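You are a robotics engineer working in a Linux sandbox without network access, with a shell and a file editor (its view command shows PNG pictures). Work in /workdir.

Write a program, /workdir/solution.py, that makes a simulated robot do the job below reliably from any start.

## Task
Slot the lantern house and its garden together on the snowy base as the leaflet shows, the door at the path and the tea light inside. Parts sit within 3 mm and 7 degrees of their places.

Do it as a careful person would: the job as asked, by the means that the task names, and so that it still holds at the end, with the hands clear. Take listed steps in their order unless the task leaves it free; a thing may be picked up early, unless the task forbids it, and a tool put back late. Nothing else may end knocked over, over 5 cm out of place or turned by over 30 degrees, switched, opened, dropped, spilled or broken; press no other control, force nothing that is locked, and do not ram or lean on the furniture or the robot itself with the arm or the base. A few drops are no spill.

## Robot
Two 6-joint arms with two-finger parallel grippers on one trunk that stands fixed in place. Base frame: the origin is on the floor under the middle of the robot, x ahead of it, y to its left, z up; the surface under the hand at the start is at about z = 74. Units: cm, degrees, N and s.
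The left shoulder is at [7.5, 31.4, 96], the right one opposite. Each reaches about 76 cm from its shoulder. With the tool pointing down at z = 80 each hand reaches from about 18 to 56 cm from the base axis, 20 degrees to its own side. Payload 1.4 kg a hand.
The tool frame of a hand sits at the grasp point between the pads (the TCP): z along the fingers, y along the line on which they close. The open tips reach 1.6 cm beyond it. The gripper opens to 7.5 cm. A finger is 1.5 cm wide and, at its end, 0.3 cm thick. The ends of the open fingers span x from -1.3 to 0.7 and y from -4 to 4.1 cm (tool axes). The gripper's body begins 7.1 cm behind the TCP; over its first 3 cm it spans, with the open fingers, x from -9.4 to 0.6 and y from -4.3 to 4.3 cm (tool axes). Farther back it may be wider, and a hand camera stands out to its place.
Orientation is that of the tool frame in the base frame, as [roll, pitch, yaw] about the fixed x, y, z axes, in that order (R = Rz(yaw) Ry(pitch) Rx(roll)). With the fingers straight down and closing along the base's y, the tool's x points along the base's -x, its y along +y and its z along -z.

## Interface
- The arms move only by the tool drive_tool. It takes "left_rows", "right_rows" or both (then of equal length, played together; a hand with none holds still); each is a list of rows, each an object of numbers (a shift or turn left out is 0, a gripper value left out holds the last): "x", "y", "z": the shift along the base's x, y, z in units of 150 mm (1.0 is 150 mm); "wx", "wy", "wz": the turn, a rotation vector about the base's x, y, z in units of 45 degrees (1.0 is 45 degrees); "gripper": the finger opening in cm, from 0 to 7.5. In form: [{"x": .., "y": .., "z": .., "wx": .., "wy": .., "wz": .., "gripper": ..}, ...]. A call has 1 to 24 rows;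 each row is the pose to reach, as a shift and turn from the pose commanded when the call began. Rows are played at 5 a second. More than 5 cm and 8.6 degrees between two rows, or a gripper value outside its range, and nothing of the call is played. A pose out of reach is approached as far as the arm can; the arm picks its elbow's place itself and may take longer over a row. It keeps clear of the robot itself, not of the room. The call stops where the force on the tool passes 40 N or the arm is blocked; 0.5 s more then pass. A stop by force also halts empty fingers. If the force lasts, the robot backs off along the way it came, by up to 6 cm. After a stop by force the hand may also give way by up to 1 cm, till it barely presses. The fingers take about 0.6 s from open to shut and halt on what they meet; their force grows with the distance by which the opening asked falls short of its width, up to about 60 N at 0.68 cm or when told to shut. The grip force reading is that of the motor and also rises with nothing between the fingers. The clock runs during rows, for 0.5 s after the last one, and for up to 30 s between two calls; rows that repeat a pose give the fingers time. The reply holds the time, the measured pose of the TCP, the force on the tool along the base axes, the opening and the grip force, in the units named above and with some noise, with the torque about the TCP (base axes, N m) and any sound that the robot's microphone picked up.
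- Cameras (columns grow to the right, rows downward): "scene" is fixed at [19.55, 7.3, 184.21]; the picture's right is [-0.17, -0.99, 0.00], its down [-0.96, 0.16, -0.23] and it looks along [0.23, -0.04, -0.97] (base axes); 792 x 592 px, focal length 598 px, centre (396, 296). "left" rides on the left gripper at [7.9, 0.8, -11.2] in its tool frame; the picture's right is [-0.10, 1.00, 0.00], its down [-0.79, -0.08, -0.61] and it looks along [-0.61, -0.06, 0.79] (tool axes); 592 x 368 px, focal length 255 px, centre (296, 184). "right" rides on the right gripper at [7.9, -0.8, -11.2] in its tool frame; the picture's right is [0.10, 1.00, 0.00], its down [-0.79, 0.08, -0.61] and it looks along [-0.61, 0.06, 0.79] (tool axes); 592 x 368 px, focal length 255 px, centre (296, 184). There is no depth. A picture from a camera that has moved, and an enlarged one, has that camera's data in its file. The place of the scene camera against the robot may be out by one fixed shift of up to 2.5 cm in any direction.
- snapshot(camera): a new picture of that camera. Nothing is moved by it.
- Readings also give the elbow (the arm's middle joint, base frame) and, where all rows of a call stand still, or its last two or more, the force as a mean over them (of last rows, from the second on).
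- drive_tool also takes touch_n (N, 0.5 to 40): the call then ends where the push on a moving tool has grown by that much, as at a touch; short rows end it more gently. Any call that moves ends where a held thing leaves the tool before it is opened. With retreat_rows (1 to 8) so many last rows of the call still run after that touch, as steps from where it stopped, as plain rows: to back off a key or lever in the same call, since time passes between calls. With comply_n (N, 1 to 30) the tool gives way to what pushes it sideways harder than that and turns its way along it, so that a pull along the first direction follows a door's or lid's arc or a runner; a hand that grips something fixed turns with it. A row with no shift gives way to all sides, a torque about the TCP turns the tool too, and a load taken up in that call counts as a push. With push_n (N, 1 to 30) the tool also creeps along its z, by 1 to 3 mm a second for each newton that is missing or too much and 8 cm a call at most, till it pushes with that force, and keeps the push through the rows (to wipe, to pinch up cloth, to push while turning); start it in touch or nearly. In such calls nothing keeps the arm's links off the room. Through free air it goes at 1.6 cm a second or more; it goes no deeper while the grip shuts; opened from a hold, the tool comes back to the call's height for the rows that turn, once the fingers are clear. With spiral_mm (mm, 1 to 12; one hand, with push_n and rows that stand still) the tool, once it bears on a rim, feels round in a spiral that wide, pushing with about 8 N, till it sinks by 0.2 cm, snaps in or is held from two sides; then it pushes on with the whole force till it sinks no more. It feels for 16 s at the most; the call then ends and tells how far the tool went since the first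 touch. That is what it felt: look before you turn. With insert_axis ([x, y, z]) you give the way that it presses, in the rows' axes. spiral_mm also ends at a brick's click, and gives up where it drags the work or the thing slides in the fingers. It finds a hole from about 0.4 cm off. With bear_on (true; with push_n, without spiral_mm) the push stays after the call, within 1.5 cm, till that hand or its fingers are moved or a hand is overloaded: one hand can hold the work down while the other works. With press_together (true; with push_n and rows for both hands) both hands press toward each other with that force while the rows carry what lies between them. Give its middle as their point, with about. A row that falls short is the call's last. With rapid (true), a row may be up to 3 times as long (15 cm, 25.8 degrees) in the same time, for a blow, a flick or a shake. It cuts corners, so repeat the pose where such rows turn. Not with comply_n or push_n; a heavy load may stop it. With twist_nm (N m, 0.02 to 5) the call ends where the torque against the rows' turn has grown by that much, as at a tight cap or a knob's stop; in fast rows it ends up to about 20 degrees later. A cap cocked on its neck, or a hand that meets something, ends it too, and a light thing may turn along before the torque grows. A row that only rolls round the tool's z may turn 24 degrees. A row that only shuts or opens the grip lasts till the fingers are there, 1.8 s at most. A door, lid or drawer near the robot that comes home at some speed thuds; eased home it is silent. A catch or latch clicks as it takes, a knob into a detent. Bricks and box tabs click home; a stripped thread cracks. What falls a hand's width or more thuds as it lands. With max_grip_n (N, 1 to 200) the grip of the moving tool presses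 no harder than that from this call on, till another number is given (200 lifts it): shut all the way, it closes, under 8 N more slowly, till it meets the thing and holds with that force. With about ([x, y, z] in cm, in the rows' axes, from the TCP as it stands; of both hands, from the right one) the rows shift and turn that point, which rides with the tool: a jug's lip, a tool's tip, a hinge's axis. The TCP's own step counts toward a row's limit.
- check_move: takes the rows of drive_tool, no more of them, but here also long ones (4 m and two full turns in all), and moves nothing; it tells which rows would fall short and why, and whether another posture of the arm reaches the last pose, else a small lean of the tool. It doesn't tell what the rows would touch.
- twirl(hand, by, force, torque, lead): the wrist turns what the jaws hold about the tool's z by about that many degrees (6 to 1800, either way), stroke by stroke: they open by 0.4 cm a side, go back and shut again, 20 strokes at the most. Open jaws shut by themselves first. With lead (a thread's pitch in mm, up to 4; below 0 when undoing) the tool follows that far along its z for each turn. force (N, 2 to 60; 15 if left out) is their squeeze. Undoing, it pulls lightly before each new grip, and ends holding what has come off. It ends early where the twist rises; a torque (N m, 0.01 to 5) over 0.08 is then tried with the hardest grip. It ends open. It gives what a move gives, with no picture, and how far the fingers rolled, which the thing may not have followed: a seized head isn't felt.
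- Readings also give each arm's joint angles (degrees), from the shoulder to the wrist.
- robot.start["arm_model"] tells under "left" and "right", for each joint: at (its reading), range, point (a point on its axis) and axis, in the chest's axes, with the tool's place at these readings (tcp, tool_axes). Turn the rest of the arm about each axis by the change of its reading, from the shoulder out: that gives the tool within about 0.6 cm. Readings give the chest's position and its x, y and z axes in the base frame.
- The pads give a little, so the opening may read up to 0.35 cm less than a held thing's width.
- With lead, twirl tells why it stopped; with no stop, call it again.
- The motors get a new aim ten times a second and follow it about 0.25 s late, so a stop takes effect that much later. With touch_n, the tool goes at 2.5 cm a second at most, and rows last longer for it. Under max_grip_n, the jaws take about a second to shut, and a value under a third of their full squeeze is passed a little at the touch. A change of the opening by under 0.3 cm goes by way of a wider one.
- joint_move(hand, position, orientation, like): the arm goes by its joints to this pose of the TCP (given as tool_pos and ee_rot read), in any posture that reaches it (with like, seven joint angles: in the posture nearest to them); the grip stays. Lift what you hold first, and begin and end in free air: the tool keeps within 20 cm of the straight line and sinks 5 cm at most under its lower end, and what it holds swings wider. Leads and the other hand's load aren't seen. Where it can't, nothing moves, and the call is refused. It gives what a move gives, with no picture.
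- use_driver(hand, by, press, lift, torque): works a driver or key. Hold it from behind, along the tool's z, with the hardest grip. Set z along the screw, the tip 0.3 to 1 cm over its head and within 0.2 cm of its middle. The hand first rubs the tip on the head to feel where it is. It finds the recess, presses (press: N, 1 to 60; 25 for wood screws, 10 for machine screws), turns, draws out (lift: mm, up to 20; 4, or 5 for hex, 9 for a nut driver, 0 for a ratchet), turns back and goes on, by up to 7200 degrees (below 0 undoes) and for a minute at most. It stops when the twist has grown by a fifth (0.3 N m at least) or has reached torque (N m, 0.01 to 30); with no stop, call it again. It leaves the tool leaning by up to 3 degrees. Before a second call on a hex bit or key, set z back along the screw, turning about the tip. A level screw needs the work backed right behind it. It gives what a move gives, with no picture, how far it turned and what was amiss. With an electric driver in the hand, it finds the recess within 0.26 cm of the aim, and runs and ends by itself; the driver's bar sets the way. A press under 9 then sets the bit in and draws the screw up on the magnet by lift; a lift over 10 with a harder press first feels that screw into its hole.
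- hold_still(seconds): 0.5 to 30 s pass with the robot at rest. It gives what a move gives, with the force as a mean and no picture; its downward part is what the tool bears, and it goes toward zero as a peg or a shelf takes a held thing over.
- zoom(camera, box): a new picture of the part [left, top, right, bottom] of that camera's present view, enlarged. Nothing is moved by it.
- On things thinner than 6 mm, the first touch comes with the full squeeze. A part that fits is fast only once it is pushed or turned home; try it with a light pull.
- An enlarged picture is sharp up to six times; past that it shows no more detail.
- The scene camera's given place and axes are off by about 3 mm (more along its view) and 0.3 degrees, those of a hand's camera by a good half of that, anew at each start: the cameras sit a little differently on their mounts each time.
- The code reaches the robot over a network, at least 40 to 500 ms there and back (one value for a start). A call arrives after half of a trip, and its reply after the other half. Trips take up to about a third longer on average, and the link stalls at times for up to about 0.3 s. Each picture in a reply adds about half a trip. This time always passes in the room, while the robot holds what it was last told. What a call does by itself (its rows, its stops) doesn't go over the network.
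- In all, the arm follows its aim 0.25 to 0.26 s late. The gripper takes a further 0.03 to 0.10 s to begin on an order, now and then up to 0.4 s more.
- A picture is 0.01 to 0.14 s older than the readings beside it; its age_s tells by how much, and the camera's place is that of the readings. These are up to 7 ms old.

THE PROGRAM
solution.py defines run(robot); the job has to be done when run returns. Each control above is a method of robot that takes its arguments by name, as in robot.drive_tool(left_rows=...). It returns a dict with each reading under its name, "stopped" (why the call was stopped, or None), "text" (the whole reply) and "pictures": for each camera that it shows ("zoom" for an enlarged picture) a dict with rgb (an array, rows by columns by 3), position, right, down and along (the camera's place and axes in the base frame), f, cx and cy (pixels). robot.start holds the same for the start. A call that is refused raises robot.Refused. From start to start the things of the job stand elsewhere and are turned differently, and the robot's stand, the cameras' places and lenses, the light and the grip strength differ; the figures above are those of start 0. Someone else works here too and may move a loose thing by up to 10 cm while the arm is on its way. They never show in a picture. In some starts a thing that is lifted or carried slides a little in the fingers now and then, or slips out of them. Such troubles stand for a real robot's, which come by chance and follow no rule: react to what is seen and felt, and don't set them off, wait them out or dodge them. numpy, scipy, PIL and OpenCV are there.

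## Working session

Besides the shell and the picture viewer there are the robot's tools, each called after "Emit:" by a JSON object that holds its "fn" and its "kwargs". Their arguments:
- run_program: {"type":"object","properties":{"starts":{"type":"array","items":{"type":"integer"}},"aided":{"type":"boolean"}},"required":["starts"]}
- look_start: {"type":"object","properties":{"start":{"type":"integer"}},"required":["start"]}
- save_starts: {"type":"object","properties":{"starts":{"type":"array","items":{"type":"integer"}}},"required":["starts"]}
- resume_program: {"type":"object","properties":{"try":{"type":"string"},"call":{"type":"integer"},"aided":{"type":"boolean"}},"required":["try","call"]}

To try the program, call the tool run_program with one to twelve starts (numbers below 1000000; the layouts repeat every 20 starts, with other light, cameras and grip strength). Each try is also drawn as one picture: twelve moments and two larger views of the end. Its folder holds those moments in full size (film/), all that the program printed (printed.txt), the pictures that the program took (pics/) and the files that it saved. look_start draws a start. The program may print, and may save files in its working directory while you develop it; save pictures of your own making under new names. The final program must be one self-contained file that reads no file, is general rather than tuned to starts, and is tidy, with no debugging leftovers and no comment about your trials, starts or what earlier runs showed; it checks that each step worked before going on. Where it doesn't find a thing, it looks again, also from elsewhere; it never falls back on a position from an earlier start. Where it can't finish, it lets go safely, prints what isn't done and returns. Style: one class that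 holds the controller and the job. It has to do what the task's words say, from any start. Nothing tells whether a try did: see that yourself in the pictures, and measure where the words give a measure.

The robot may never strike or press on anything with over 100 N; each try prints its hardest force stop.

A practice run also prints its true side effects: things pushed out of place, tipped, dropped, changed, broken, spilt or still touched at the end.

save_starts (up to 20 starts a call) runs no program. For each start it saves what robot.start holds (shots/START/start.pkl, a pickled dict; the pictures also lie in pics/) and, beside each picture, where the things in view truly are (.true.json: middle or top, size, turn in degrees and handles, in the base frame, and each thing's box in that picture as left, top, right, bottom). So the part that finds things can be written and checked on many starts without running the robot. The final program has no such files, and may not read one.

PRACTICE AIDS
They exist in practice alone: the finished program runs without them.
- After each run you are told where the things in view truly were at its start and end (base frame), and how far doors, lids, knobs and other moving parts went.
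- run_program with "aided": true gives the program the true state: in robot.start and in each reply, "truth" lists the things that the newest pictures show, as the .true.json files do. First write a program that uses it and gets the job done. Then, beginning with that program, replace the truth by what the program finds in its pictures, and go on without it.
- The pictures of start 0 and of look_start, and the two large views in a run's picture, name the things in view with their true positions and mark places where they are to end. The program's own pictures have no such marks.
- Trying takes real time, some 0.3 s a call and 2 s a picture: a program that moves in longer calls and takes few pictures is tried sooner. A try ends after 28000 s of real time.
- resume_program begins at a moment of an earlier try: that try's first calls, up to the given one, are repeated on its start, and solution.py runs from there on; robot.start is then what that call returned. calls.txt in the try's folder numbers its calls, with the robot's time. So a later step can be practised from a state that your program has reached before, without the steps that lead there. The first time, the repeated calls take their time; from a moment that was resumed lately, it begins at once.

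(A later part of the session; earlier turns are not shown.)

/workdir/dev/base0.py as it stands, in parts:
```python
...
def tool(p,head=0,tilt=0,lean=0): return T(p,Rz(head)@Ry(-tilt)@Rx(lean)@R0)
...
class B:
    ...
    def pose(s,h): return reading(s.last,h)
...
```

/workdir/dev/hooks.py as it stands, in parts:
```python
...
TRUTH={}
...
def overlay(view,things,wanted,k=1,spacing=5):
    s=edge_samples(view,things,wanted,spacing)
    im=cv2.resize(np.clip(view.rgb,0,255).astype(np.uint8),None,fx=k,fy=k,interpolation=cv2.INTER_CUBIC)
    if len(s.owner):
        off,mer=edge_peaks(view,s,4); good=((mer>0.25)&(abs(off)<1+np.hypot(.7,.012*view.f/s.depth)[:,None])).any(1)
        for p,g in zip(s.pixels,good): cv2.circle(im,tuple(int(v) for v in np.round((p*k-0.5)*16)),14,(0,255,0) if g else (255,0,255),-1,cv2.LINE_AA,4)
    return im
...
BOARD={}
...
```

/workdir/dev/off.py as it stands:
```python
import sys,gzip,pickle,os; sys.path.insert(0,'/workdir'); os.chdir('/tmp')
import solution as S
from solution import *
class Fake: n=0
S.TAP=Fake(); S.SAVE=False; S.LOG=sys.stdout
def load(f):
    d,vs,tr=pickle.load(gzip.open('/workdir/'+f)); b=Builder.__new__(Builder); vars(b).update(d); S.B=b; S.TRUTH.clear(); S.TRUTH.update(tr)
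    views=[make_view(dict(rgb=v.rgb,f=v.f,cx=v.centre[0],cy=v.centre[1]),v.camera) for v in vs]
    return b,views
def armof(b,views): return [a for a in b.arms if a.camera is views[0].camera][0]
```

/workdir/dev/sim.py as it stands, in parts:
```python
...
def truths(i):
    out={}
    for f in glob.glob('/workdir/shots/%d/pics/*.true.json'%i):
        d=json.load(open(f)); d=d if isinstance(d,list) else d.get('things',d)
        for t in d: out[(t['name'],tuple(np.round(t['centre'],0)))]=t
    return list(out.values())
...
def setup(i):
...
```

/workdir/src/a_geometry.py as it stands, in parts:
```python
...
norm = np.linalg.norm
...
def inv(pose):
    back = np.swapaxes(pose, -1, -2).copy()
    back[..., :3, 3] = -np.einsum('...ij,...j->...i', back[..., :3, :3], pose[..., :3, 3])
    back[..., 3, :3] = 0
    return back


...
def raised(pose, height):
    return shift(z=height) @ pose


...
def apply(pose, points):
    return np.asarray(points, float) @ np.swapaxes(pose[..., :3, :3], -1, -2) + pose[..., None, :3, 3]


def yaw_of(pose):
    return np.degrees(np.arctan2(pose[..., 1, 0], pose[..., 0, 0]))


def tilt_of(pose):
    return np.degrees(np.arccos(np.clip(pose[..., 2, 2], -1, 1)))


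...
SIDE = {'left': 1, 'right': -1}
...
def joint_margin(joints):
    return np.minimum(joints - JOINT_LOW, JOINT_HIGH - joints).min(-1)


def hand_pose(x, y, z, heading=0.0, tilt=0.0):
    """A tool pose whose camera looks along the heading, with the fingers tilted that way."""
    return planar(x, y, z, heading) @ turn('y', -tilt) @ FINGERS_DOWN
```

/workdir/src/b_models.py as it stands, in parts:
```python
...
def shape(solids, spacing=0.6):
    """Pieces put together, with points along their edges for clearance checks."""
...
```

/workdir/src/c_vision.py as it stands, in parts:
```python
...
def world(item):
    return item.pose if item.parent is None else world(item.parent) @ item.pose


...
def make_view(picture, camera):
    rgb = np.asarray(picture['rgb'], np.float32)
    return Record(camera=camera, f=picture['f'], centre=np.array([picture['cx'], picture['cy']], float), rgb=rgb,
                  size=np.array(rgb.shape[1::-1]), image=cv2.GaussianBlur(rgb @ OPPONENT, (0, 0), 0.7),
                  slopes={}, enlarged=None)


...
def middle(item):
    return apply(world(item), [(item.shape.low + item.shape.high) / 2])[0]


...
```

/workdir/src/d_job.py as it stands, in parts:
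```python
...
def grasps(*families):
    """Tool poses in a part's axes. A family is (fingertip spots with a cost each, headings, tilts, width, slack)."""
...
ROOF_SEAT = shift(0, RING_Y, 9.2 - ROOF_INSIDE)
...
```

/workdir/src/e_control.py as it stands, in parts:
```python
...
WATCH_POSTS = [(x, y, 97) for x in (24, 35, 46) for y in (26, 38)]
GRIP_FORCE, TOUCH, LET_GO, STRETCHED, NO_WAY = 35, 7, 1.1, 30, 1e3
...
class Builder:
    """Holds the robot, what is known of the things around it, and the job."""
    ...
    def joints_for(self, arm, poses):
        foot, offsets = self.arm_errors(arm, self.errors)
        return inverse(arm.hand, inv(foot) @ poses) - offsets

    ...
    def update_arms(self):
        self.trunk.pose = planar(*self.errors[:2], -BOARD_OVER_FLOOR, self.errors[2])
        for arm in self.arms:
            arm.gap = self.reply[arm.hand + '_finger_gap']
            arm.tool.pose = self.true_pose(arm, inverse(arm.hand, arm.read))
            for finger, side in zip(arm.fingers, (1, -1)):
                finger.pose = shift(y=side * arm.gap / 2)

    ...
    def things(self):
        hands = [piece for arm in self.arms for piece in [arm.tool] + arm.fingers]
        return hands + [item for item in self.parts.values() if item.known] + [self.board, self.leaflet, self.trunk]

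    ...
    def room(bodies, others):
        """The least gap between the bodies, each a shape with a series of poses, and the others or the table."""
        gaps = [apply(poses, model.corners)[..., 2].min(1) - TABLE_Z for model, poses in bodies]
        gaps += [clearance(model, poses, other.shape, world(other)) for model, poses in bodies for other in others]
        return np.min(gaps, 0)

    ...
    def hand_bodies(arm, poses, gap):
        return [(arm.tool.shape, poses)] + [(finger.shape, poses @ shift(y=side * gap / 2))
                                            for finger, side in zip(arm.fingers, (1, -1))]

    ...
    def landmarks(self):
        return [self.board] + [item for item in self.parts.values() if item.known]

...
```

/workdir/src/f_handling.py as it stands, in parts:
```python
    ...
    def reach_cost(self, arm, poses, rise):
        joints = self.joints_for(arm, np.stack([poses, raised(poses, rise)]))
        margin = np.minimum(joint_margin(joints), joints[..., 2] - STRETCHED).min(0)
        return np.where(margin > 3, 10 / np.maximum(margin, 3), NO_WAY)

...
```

```bash
cd /workdir; grep -A22 'STEP first gable' runs/011_start8/log.txt | head -30 | cut -c1-190; sed -n 236,244p runs/011_start8/calls.txt | cut -c1-300; echo; grep -B2 -A12 'c267 STEP roof' runs/011_start10/log.txt | cut -c1-190; grep -A8 'c77   seated' runs/011_start8/log.txt | cut -c1-190
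```

```text
 740 c224 STEP first gable base left 0.7 [  0.   0.   7.   0. -10.   0.]
 753 c230   look left True [-0.01  0.04  0.03 -0.01  0.15 -0.02] board 0.92/1198
 753 c230        first gable 0.57/206 [0. 0. 0. 0. 0. 0.] err [0. 0. 0.] yaw 0.0/0.0 tilt 0.0/0
 761 c234   look left True [-0.02  0.   -0.03  0.05  0.04  0.01] board 0.93/1188
 761 c234        first gable 0.55/206 [0. 0. 0. 0. 0. 0.] err [0. 0. 0.] yaw 0.0/0.0 tilt 0.0/0
 769 c237   look left True [ 0.05 -0.05  0.01 -0.03  0.04  0.1 ] board 0.93/994
 779 c241    ! stopped in row 3 (left hand): the held thing left the tool
 779 c241 NOTE the first gable slipped out of the fingers
 785 c244   look left True [-0.05 -0.07  0.    0.14 -0.25  0.  ] board 0.90/569
 785 c244        base 0.95/91 [ 0.08 -0.12 -0.    0.   -0.    0.04] err [-0.1   0.06  0.27] yaw -89.9/-90.0 tilt 0.0/0
 785 c244        roof 0.84/21 [-0.05 -0.06 -0.02  0.12  0.28  0.48] err [-0.13  0.27  0.36] yaw -175.2/-175.0 tilt 5.6/6
 790 c245   recognise first gable [-23.75 -30.75] 0.28/197 err [-15.27  -7.43  -5.6 ] yaw 0.4/0.0 tilt 90.1/0 3.3s
 796 c246   recognise first gable [ 0.75 36.25] 0.00/82 err [10.06 53.57 -2.58] yaw -27.7/0.0 tilt 86.7/76 2.8s
 801 c247   recognise first gable [-21.75   9.25] 0.00/48 err [-14.35  23.54  -3.15] yaw 44.9/0.0 tilt 86.9/76 3.1s
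 809 c250   look right True [-0.1   0.03  0.07 -0.03 -0.2  -0.13] board 0.86/322
 809 c250        base 0.90/40 [ 0.2   0.01 -0.   -0.    0.   -0.19] err [-0.09 -0.14  0.27] yaw -90.1/-90.0 tilt 0.0/0
 809 c250        roof 0.89/82 [ 0.17  0.29  0.04  0.4  -0.82  0.63] err [-0.22 -0.01  0.38] yaw -174.5/-175.0 tilt 5.2/6
 815 c251   recognise first gable [-20.75 -20.75] 0.10/231 err [-14.2    1.15  -5.5 ] yaw 44.7/0.0 tilt 89.6/0 3.8s
 824 c252   recognise first gable [-14.75  35.25] 0.01/60 err [-11.1   49.77  -2.77] yaw 106.1/0.0 tilt 91.7/76 2.7s
 830 c253   recognise first gable [ -5.25 -46.25] 0.04/220 err [  4.35 -22.82  -5.17] yaw 6.1/0.0 tilt 90.3/0 3.7s
 839 c256   look left True [ 0.04 -0.15  0.05  0.17  0.01  0.14] board 0.80/572
 839 c256        base 0.86/117 [-0.17  0.    0.    0.   -0.    0.18] err [-0.08  0.03  0.27] yaw -89.9/-90.0 tilt 0.0/0
 839 c256        roof 0.91/47 [-0.16 -0.32 -0.12  1.36  0.16 -0.59] err [-0.11  0.41  0.29] yaw -175.1/-175.0 tilt 3.8/6
236 357.5 s snapshot
237 358.4 s zoom
238 361.2 s drive_tool
239 363.3 s drive_tool
240 364.6 s drive_tool
241 365.7 s drive_tool
242 367.3 s drive_tool
243 369.8 s drive_tool
244 370.0 s snapshot

 860 c267        second gable 0.72/96 [ 0.   -0.   -0.07 -0.18 -0.13 -0.04] err [-0.01  0.08  0.07] yaw -72.0/-71.9 tilt 0.2/0
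 860 c267   released [ 0.   -0.   -0.07 -0.18 -0.13 -0.04] 0.72
 860 c267 STEP roof base right 1.6 [ -0.3   0.    5.4   0.  -30.    0. ]
 907 c274   look right True [ 0.06 -0.05  0.12  0.24  0.3  -0.21] board 0.99/36
 907 c274        roof 0.02/420 [ 0.   -0.25  0.04 -0.27 -0.13 -2.34] err [2.94 8.06 0.47] yaw -61.5/-60.9 tilt 5.9/0
 907 c274 NOTE the roof is not where it was
 915 c278   look left True [-0.09 -0.03  0.05  0.01 -0.23 -0.08] board 0.90/645
 915 c278        base 0.96/112 [ 0.   -0.03 -0.    0.   -0.   -0.03] err [-0.01  0.01  0.19] yaw 18.0/18.1 tilt 0.0/0
 915 c278        roof 0.17/5 [-0.    0.04 -0.01  0.14 -0.05 -0.15] err [2.96 8.07 0.47] yaw -61.6/-60.9 tilt 6.1/0
 915 c278        chimney 1.00/6 [ 0.01  0.02  0.   -0.02 -0.03  0.05] err [ 0.09 -0.02 -0.06] yaw -87.5/91.1 tilt 1.1/0
 922 c282   look right True [-0.15 -0.    0.09  0.15 -0.19 -0.21] board 0.88/462
 922 c282        base 0.92/63 [-0.07 -0.12 -0.   -0.    0.    0.18] err [-0.04 -0.13  0.19] yaw 18.1/18.1 tilt 0.0/0
 922 c282        roof 0.09/55 [-0.08 -0.18 -0.01 -0.49  0.23 -0.91] err [2.8  8.06 0.44] yaw -62.5/-60.9 tilt 5.6/0
 922 c282        chimney 1.00/16 [-0.01  0.05  0.01  0.43 -0.06  0.23] err [ 0.12  0.   -0.05] yaw -87.3/91.1 tilt 1.5/0
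 927 c283   recognise roof [ -4.75 -45.25] 0.91/452 err [-0.26  0.07  0.45] yaw -60.1/-60.9 tilt 1.4/0 3.9s
 292 c77   seated [ 0.13  0.   -0.27  0.09  0.29 -0.22] F [-1.7, 0.2, 5.2]
 301 c81   look left True [ 0.11  0.17 -0.16 -0.15 -0.14  0.02] board 0.68/310
 301 c81        base 0.93/600 [-0.14 -0.06 -0.    0.    0.    0.29] err [0.01 0.37 0.28] yaw -90.2/-90.0 tilt 0.0/0
 301 c81        tea light 0.73/167 [-0.01  0.12 -0.03  0.16 -0.97 -0.06] err [0.02 0.31 0.23] yaw -45.5/-144.0 tilt 1.0/0
 307 c83   look right True [-0.09 -0.04  0.05 -0.12 -0.05  0.05] board 0.92/730
 307 c83        tea light 0.64/54 [ 0.18 -0.22 -0.19 -0.17  0.25 -0.24] err [-0.    0.03  0.04] yaw -45.8/-144.0 tilt 0.7/0
 307 c83   released [ 0.32 -0.17 -0.22 -0.02 -0.72 -0.59] 0.64
 307 c83 STEP tea light base left 2.3 [  0.     0.     0.79   0.   -10.     0.  ]
 323 c89   look left True [-0.05  0.24 -0.1   0.32 -0.45  0.05] board 0.75/399
```

```bash
cd /workdir; cat >> dev/off.py <<'EOF'
def loadl(f):
    """state before a look, plus its views"""
    pre,reply,read,vs,tr,board=pickle.load(gzip.open('/workdir/'+f)); d,hand,loose,points=pickle.loads(pre)
    b=Builder.__new__(Builder); vars(b).update(d); b.reply=reply; S.B=b; S.TRUTH.clear(); S.TRUTH.update(tr); S.BOARD.update(board)
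    arm=[a for a in b.arms if a.hand==hand][0]; arm.read=read; b.update_arms()
    views=[make_view(dict(rgb=cv2.imdecode(v['rgb'],1),f=v['f'],cx=v['cx'],cy=v['cy']),arm.camera) for v in vs]
    return b,arm,[b.parts[n] for n in loose],points,views
def show(b,views,out,k=1.5,want=None):
    th=b.things(); want=want or [t for t in th if t is not b.trunk and 'hand' not in t.name]
    cv2.imwrite(out,np.hstack([overlay(v,th,want,k) for v in views])[...,::-1])
EOF
ls runs/011_start10 | tail -30 | tr '\n' ' '; cat > /tmp/w.py <<'EOF'
import sys; sys.path.insert(0,'/workdir')
from dev.off import *
b,arm,loose,points,views=loadl('runs/011_start10/l309.pk')
other=b.other(arm); item=arm.load; pose=raised(world(b.base)@ROOF_SEAT,1)
points=apply(pose, item.shape.skin[::4])
spots = apply(b.trunk.pose, np.array(WATCH_POSTS) * (1, SIDE[other.hand], 1))
ways = points.mean(0) - spots
tilts = np.degrees(np.arctan2(norm(ways[:, :2], axis=1) + 12, 6 - ways[:, 2])) - 27
posts = hand_pose(*spots.T, np.degrees(np.arctan2(ways[:, 1], ways[:, 0])), tilts.clip(5, 45))
print(b.joints_for(other,posts), norm(spots[:, :2] - arm.tool.pose[:2, 3], axis=1))
EOF
python3 /tmp/w.py; ls -la runs/011_start10/pics | wc -l; du -sh runs; df -h /workdir | tail -1; nproc
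```

```text
l325.pk l328.pk l334.pk l337.pk l340.pk l343.pk l346.pk l352.pk l355.pk l358.pk l361.pk l364.pk l370.pk l373.pk l376.pk l379.pk l382.pk l388.pk l391.pk l394.pk l397.pk l400.pk l406.pk l409.pk l412.pk l415.pk log.txt pics printed.txt solution.py 389
1.2G	runs
/dev/vda        252G  2.7G   79G   4% /
2Traceback (most recent call last):
  File "/tmp/w.py", line 3, in <module>
    b,arm,loose,points,views=loadl('runs/011_start10/l309.pk')
                             ~~~~~^^^^^^^^^^^^^^^^^^^^^^^^^^^^
  File "/workdir/dev/off.py", line 13, in loadl
    pre,reply,read,vs,tr,board=pickle.load(gzip.open('/workdir/'+f)); d,hand,loose,points=pickle.loads(pre)
                                           ~~~~~~~~~^^^^^^^^^^^^^^^
    binary_file = GzipFile(filename, gz_mode, compresslevel)
    fileobj = self.myfileobj = builtins.open(filename, mode or 'rb')
                               ~~~~~~~~~~~~~^^^^^^^^^^^^^^^^^^^^^^^^
FileNotFoundError: [Errno 2] No such file or directory: '/workdir/runs/011_start10/l309.pk'
```

```bash
cd /workdir; sed -i 's/l309/l328/' /tmp/w.py; python3 /tmp/w.py; ls runs/011_start8/pics | sed -n '100,140p' | tr '\n' ' '
```

```text
[[  -2.77  -30.74  130.32   61.24   63.74  -52.57]
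 [ -43.64   -5.81  115.4    87.38   55.5  -117.79]
 [  -2.34    9.49   96.72   80.06   61.71 -103.57]
 [ -27.78   21.53   84.65   96.06   59.05 -127.59]
 [  -1.67   62.69   14.21  128.96   67.82 -141.06]
 [ -19.79   64.78   14.21  132.06   64.62 -143.11]] [14.67 25.95 13.83 25.49 20.24 29.46]
114_left.png 115_zoom.json 115_zoom.png 118_left.json 118_left.png 119_zoom.json 119_zoom.png 123_left.json 123_left.png 124_zoom.json 124_zoom.png 129_left.json 129_left.png 130_zoom.json 130_zoom.png 131_right.json 131_right.png 132_zoom.json 132_zoom.png 135_left.json 135_left.png 136_zoom.json 136_zoom.png 138_left.json 138_left.png 139_zoom.json 139_zoom.png 145_left.json 145_left.png 146_zoom.json 146_zoom.png 147_right.json 147_right.png 148_zoom.json 148_zoom.png 154_left.json 154_left.png 155_zoom.json 155_zoom.png 158_left.json 158_left.png 
```

```bash
cd /workdir; cat > /tmp/p1.py <<'EOF'
import sys; sys.path.insert(0,'/workdir')
from dev.sim import *
def picks(i,name):
    b=setup(i); it=b.parts[name]; P=world(it)@it.grasps.poses
    print(i,name,'robot frame',apply(inv(b.trunk.pose),[middle(it)])[0],'board',middle(it),'yaw',yaw_of(inv(b.trunk.pose)@world(it)).round(),'tilt',tilt_of(world(it)).round())
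    for arm in b.arms:
        J=b.joints_for(arm,P); rc=b.reach_cost(arm,P,3); m=joint_margin(J)
        print(' ',arm.hand,'reachable',(rc<NO_WAY).sum(),'best',J[m.argmax()],m.max().round(1))
        ok=np.flatnonzero(rc<NO_WAY)
        if len(ok):
            for o in b.landmarks()+[b.leaflet,b.trunk]:
                if o is it: continue
                g=b.room(b.hand_bodies(arm,P[ok],it.grasps.opening[ok]),[o])
                if (g<0.12).any(): print('     blocked by',o.name,(g<0.12).sum(),g.max().round(2))
for a in [(3,'door wall'),(19,'door wall'),(0,'tea light'),(2,'chimney'),(12,'chimney'),(14,'chimney'),(17,'chimney'),(3,'second pointed half'),(6,'second pointed half'),(18,'second tabbed half')]: picks(*a)
for i in range(20):
    print(i,[(t['name'][-7:],t['centre'],t['yaw'],t['tilt']) for t in truths(i) if t['name'] in('chimney','battery tea light','folded roof')])
EOF
python3 /tmp/p1.py
```

```text
3 door wall robot frame [21.61 28.98 78.2 ] board [-12.   21.5   3.3] yaw -88.0 tilt 0.0
  left reachable 29 best [ 32.17   0.49 149.95  35.22  98.26 -55.42] 10.1
     blocked by trunk 29 -0.3
  right reachable 4 best [ 72.01  54.77  70.23  16.75  77.31 -15.57] 28.0
     blocked by trunk 4 -0.61
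19 door wall robot frame [22.5 28.5 78.2] board [-12.   21.5   3.3] yaw -90.0 tilt 0.0
  left reachable 29 best [ 32.47   2.   148.38  35.03  98.42 -57.13] 11.6
     blocked by trunk 29 0.1
  right reachable 4 best [ 71.27  54.04  71.66  15.83  78.09 -14.56] 28.7
     blocked by trunk 4 0.1
0 tea light robot frame [65.5  37.3  75.73] board [16.   25.3   0.83] yaw -38.0 tilt 0.0
  left reachable 12 best [-6.99 59.19 73.09  7.72 90.    0.  ] 50.8
     blocked by board 12 0.11
     blocked by second tabbed half 2 0.65
     blocked by snowman 3 0.65
  right reachable 0 best [45.73 87.19 13.78 79.03 90.   83.73] -7.2
2 chimney robot frame [21.2 -0.1 76. ] board [-19.06  -2.29   1.1 ] yaw -116.0 tilt 0.0
  left reachable 17 best [ 59.12  35.73 105.96  38.31  90.    33.12] 40.9
     blocked by board 1 2.16
     blocked by trunk 15 0.8
  right reachable 23 best [ 50.5   33.03 113.9   35.43  80.28  76.3 ] 41.7
     blocked by base 1 2.3
     blocked by trunk 20 1.48
12 chimney robot frame [ 24.6 -29.3  75.3] board [-11.31 -35.     0.4 ] yaw 174.0 tilt 88.0
  left reachable 1 best [ 68.42  63.59  64.83  11.52  71.41 -20.75] 31.6
     blocked by first gable 1 -0.14
     blocked by second gable 1 -0.28
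     blocked by second pointed half 1 -0.79
  right reachable 11 best [ 40.64  49.39 122.29  47.73 120.95 -32.04] 34.1
     blocked by board 7 1.3
     blocked by door wall 6 1.3
     blocked by window wall 6 1.3
     blocked by first gable 7 1.3
     blocked by second gable 9 1.3
     blocked by first tabbed half 6 1.3
     blocked by second tabbed half 6 1.3
     blocked by first pointed half 6 1.3
     blocked by second pointed half 9 1.09
     blocked by snowman 6 1.3
     blocked by fence 6 1.3
     blocked by base 6 1.3
     blocked by roof 6 1.3
     blocked by tea light 6 1.3
     blocked by leaflet 6 1.3
     blocked by trunk 6 1.3
14 chimney robot frame [ 38.6 -32.5  75.3] board [ -5.9 -34.5   0.4] yaw -162.0 tilt 88.0
  left reachable 5 best [ 59.38  77.15  69.33 -44.7   77.64  -2.56] 15.3
     blocked by board 5 -3.12
     blocked by door wall 5 -3.12
     blocked by window wall 5 -3.12
     blocked by first gable 5 -3.12
     blocked by second gable 5 -3.12
     blocked by first tabbed half 5 -3.12
     blocked by second tabbed half 5 -3.12
     blocked by first pointed half 5 -3.12
     blocked by second pointed half 5 -3.12
     blocked by snowman 5 -3.12
     blocked by fence 5 -3.12
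     blocked by base 5 -3.12
     blocked by roof 5 -3.12
     blocked by tea light 5 -3.12
     blocked by leaflet 5 -3.12
     blocked by trunk 5 -3.12
  right reachable 7 best [ 21.18  36.57 126.66  18.87 123.44 -86.19] 31.6
     blocked by board 3 1.3
     blocked by door wall 2 1.3
     blocked by window wall 2 1.3
     blocked by first gable 4 1.3
     blocked by second gable 6 1.3
     blocked by first tabbed half 2 1.3
     blocked by second tabbed half 2 1.3
     blocked by first pointed half 6 0.53
     blocked by second pointed half 7 -0.17
     blocked by snowman 2 1.3
     blocked by fence 2 1.3
     blocked by base 2 1.3
     blocked by roof 2 1.3
     blocked by tea light 2 1.3
     blocked by leaflet 2 1.3
     blocked by trunk 2 1.3
17 chimney robot frame [70.7  7.1 76. ] board [17.38 -5.92  1.1 ] yaw 136.0 tilt 0.0
  left reachable 2 best [ 13.21  72.32  60.9  -14.72  62.36 -14.13] 37.4
     blocked by board 2 -0.1
     blocked by door wall 1 0.7
     blocked by window wall 1 0.7
     blocked by first gable 1 0.7
     blocked by second gable 1 0.7
     blocked by first tabbed half 1 0.7
     blocked by second tabbed half 1 0.7
     blocked by first pointed half 1 0.7
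     blocked by second pointed half 1 0.7
     blocked by snowman 1 0.7
     blocked by fence 1 0.7
     blocked by base 2 -1.66
     blocked by roof 1 0.7
     blocked by tea light 1 0.7
     blocked by leaflet 1 0.7
     blocked by trunk 1 0.7
  right reachable 1 best [ 24.75  94.67  40.27 -44.94  68.75   0.  ] 15.1
     blocked by board 1 -7.8
     blocked by door wall 1 -7.8
     blocked by window wall 1 -7.8
     blocked by first gable 1 -7.8
     blocked by second gable 1 -7.8
     blocked by first tabbed half 1 -7.8
     blocked by second tabbed half 1 -7.8
     blocked by first pointed half 1 -7.8
     blocked by second pointed half 1 -7.8
     blocked by snowman 1 -7.8
     blocked by fence 1 -7.8
     blocked by base 1 -7.8
     blocked by roof 1 -7.8
     blocked by tea light 1 -7.8
     blocked by leaflet 1 -7.8
     blocked by trunk 1 -7.8
3 second pointed half robot frame [ 24.31 -19.66  79.  ] board [-11.  -27.2   4.1] yaw 2.0 tilt 0.0
  left reachable 2 best [ 78.72  60.12  50.41  61.76 129.37  77.96] 21.3
     blocked by trunk 2 -1.03
  right reachable 5 best [ 23.97  10.44 134.    35.57  90.    21.97] 26.0
     blocked by trunk 1 3.0
6 second pointed half robot frame [ 31.56 -18.96  79.  ] board [-11.  -27.2   4.1] yaw 1.0 tilt 0.0
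  left reachable 1 best [ 70.69  60.97  49.18  55.07 127.61  66.63] 27.4
     blocked by trunk 1 -2.59
  right reachable 7 best [ 19.79  23.21 116.31  40.48  90.    18.79] 43.7
     blocked by trunk 2 3.0
18 second tabbed half robot frame [48.5 28.  78.8] board [-1.  26.   3.9] yaw -90.0 tilt 0.0
  left reachable 12 best [-7.37 42.81 84.77 53.72 80.08 82.52] 34.3
  right reachable 0 best [ 57.02  83.27  13.78  91.37  95.42 -32.58] -7.2
0 [('a light', [65.5, 37.3, 76.3], -38.0, 29), ('ed roof', [37.7, -22.7, 77.9], 98.0, 6), ('chimney', [67.6, -13.5, 75.3], -64.0, 88)]
1 [('a light', [61.5, 29.2, 76.3], 117.0, 26), ('ed roof', [52.0, -25.3, 78.3], 92.0, 0), ('chimney', [56.1, 11.8, 76.9], 30.0, 0)]
2 [('a light', [49.6, 23.9, 76.6], -143.0, 0), ('ed roof', [50.1, -28.6, 77.9], -140.0, 6), ('chimney', [21.2, -0.1, 76.0], -116.0, 0)]
3 [('a light', [50.1, 25.7, 76.2], 94.0, 21), ('ed roof', [33.2, -27.3, 77.9], 160.0, 6), ('chimney', [42.8, -14.1, 76.9], -20.0, 0)]
4 [('a light', [58.0, 12.1, 76.6], -76.0, 0), ('ed roof', [44.1, -28.6, 77.9], -128.0, 6), ('chimney', [58.6, 18.1, 76.9], -43.0, 0)]
5 [('a light', [65.6, 23.8, 76.3], 98.0, 26), ('ed roof', [59.7, -18.1, 78.3], -132.0, 0), ('chimney', [58.5, -8.2, 76.9], 2.0, 0)]
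6 [('a light', [55.4, 37.9, 76.6], 137.0, 0), ('ed roof', [46.8, -4.1, 78.3], -179.0, 0), ('chimney', [60.4, 13.0, 76.0], -113.0, 0)]
7 [('a light', [51.3, 34.7, 76.6], 57.0, 0), ('ed roof', [31.6, -23.9, 77.9], -164.0, 6), ('chimney', [43.8, -26.7, 76.0], -129.0, 0)]
8 [('a light', [61.0, 43.8, 76.2], -84.0, 20), ('ed roof', [38.8, -18.7, 77.9], -175.0, 6), ('chimney', [56.6, 27.7, 76.9], 109.0, 0)]
9 [('a light', [64.4, 37.6, 76.6], 113.0, 0), ('ed roof', [63.8, -10.9, 78.3], 104.0, 0), ('chimney', [44.8, 20.5, 76.9], -23.0, 0)]
10 [('a light', [52.4, 15.7, 76.6], 118.0, 0), ('ed roof', [41.8, -23.5, 77.9], -58.0, 6), ('chimney', [59.3, -12.8, 76.0], 92.0, 0)]
11 [('a light', [53.9, 33.6, 76.6], -7.0, 0), ('ed roof', [44.5, -22.1, 77.9], 117.0, 6), ('chimney', [54.2, -13.6, 76.9], 156.0, 0)]
12 [('a light', [52.9, 18.5, 76.6], 173.0, 0), ('ed roof', [45.8, -18.6, 78.3], -95.0, 0), ('chimney', [24.6, -29.3, 75.3], 174.0, 88)]
13 [('a light', [63.6, 26.8, 76.6], -144.0, 0), ('ed roof', [43.7, -32.3, 78.0], -92.0, 7), ('chimney', [36.3, -7.7, 76.9], -38.0, 0)]
14 [('a light', [61.0, 26.7, 76.2], -100.0, 20), ('ed roof', [60.3, -26.5, 77.9], -15.0, 5), ('chimney', [38.6, -32.5, 75.3], -162.0, 88)]
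15 [('a light', [51.9, 14.7, 76.6], 177.0, 0), ('ed roof', [42.5, -12.6, 78.3], -95.0, 0), ('chimney', [50.5, 8.7, 76.9], -32.0, 0)]
16 [('a light', [57.1, 26.8, 76.6], -151.0, 0), ('ed roof', [56.3, -24.3, 77.9], -159.0, 6), ('chimney', [58.4, 5.0, 76.9], -79.0, 0)]
17 [('a light', [64.0, 22.3, 76.6], 35.0, 0), ('ed roof', [63.0, -17.5, 77.9], -147.0, 6), ('chimney', [70.7, 7.1, 76.0], 136.0, 0)]
18 [('a light', [60.9, 26.4, 76.6], 73.0, 0), ('ed roof', [50.2, -32.9, 77.9], 8.0, 6), ('chimney', [36.3, -4.8, 76.9], -152.0, 0)]
19 [('a light', [43.6, 26.4, 76.6], 68.0, 0), ('ed roof', [45.0, -20.9, 78.3], 32.0, 0), ('chimney', [35.1, 19.3, 76.9], -82.0, 0)]
```

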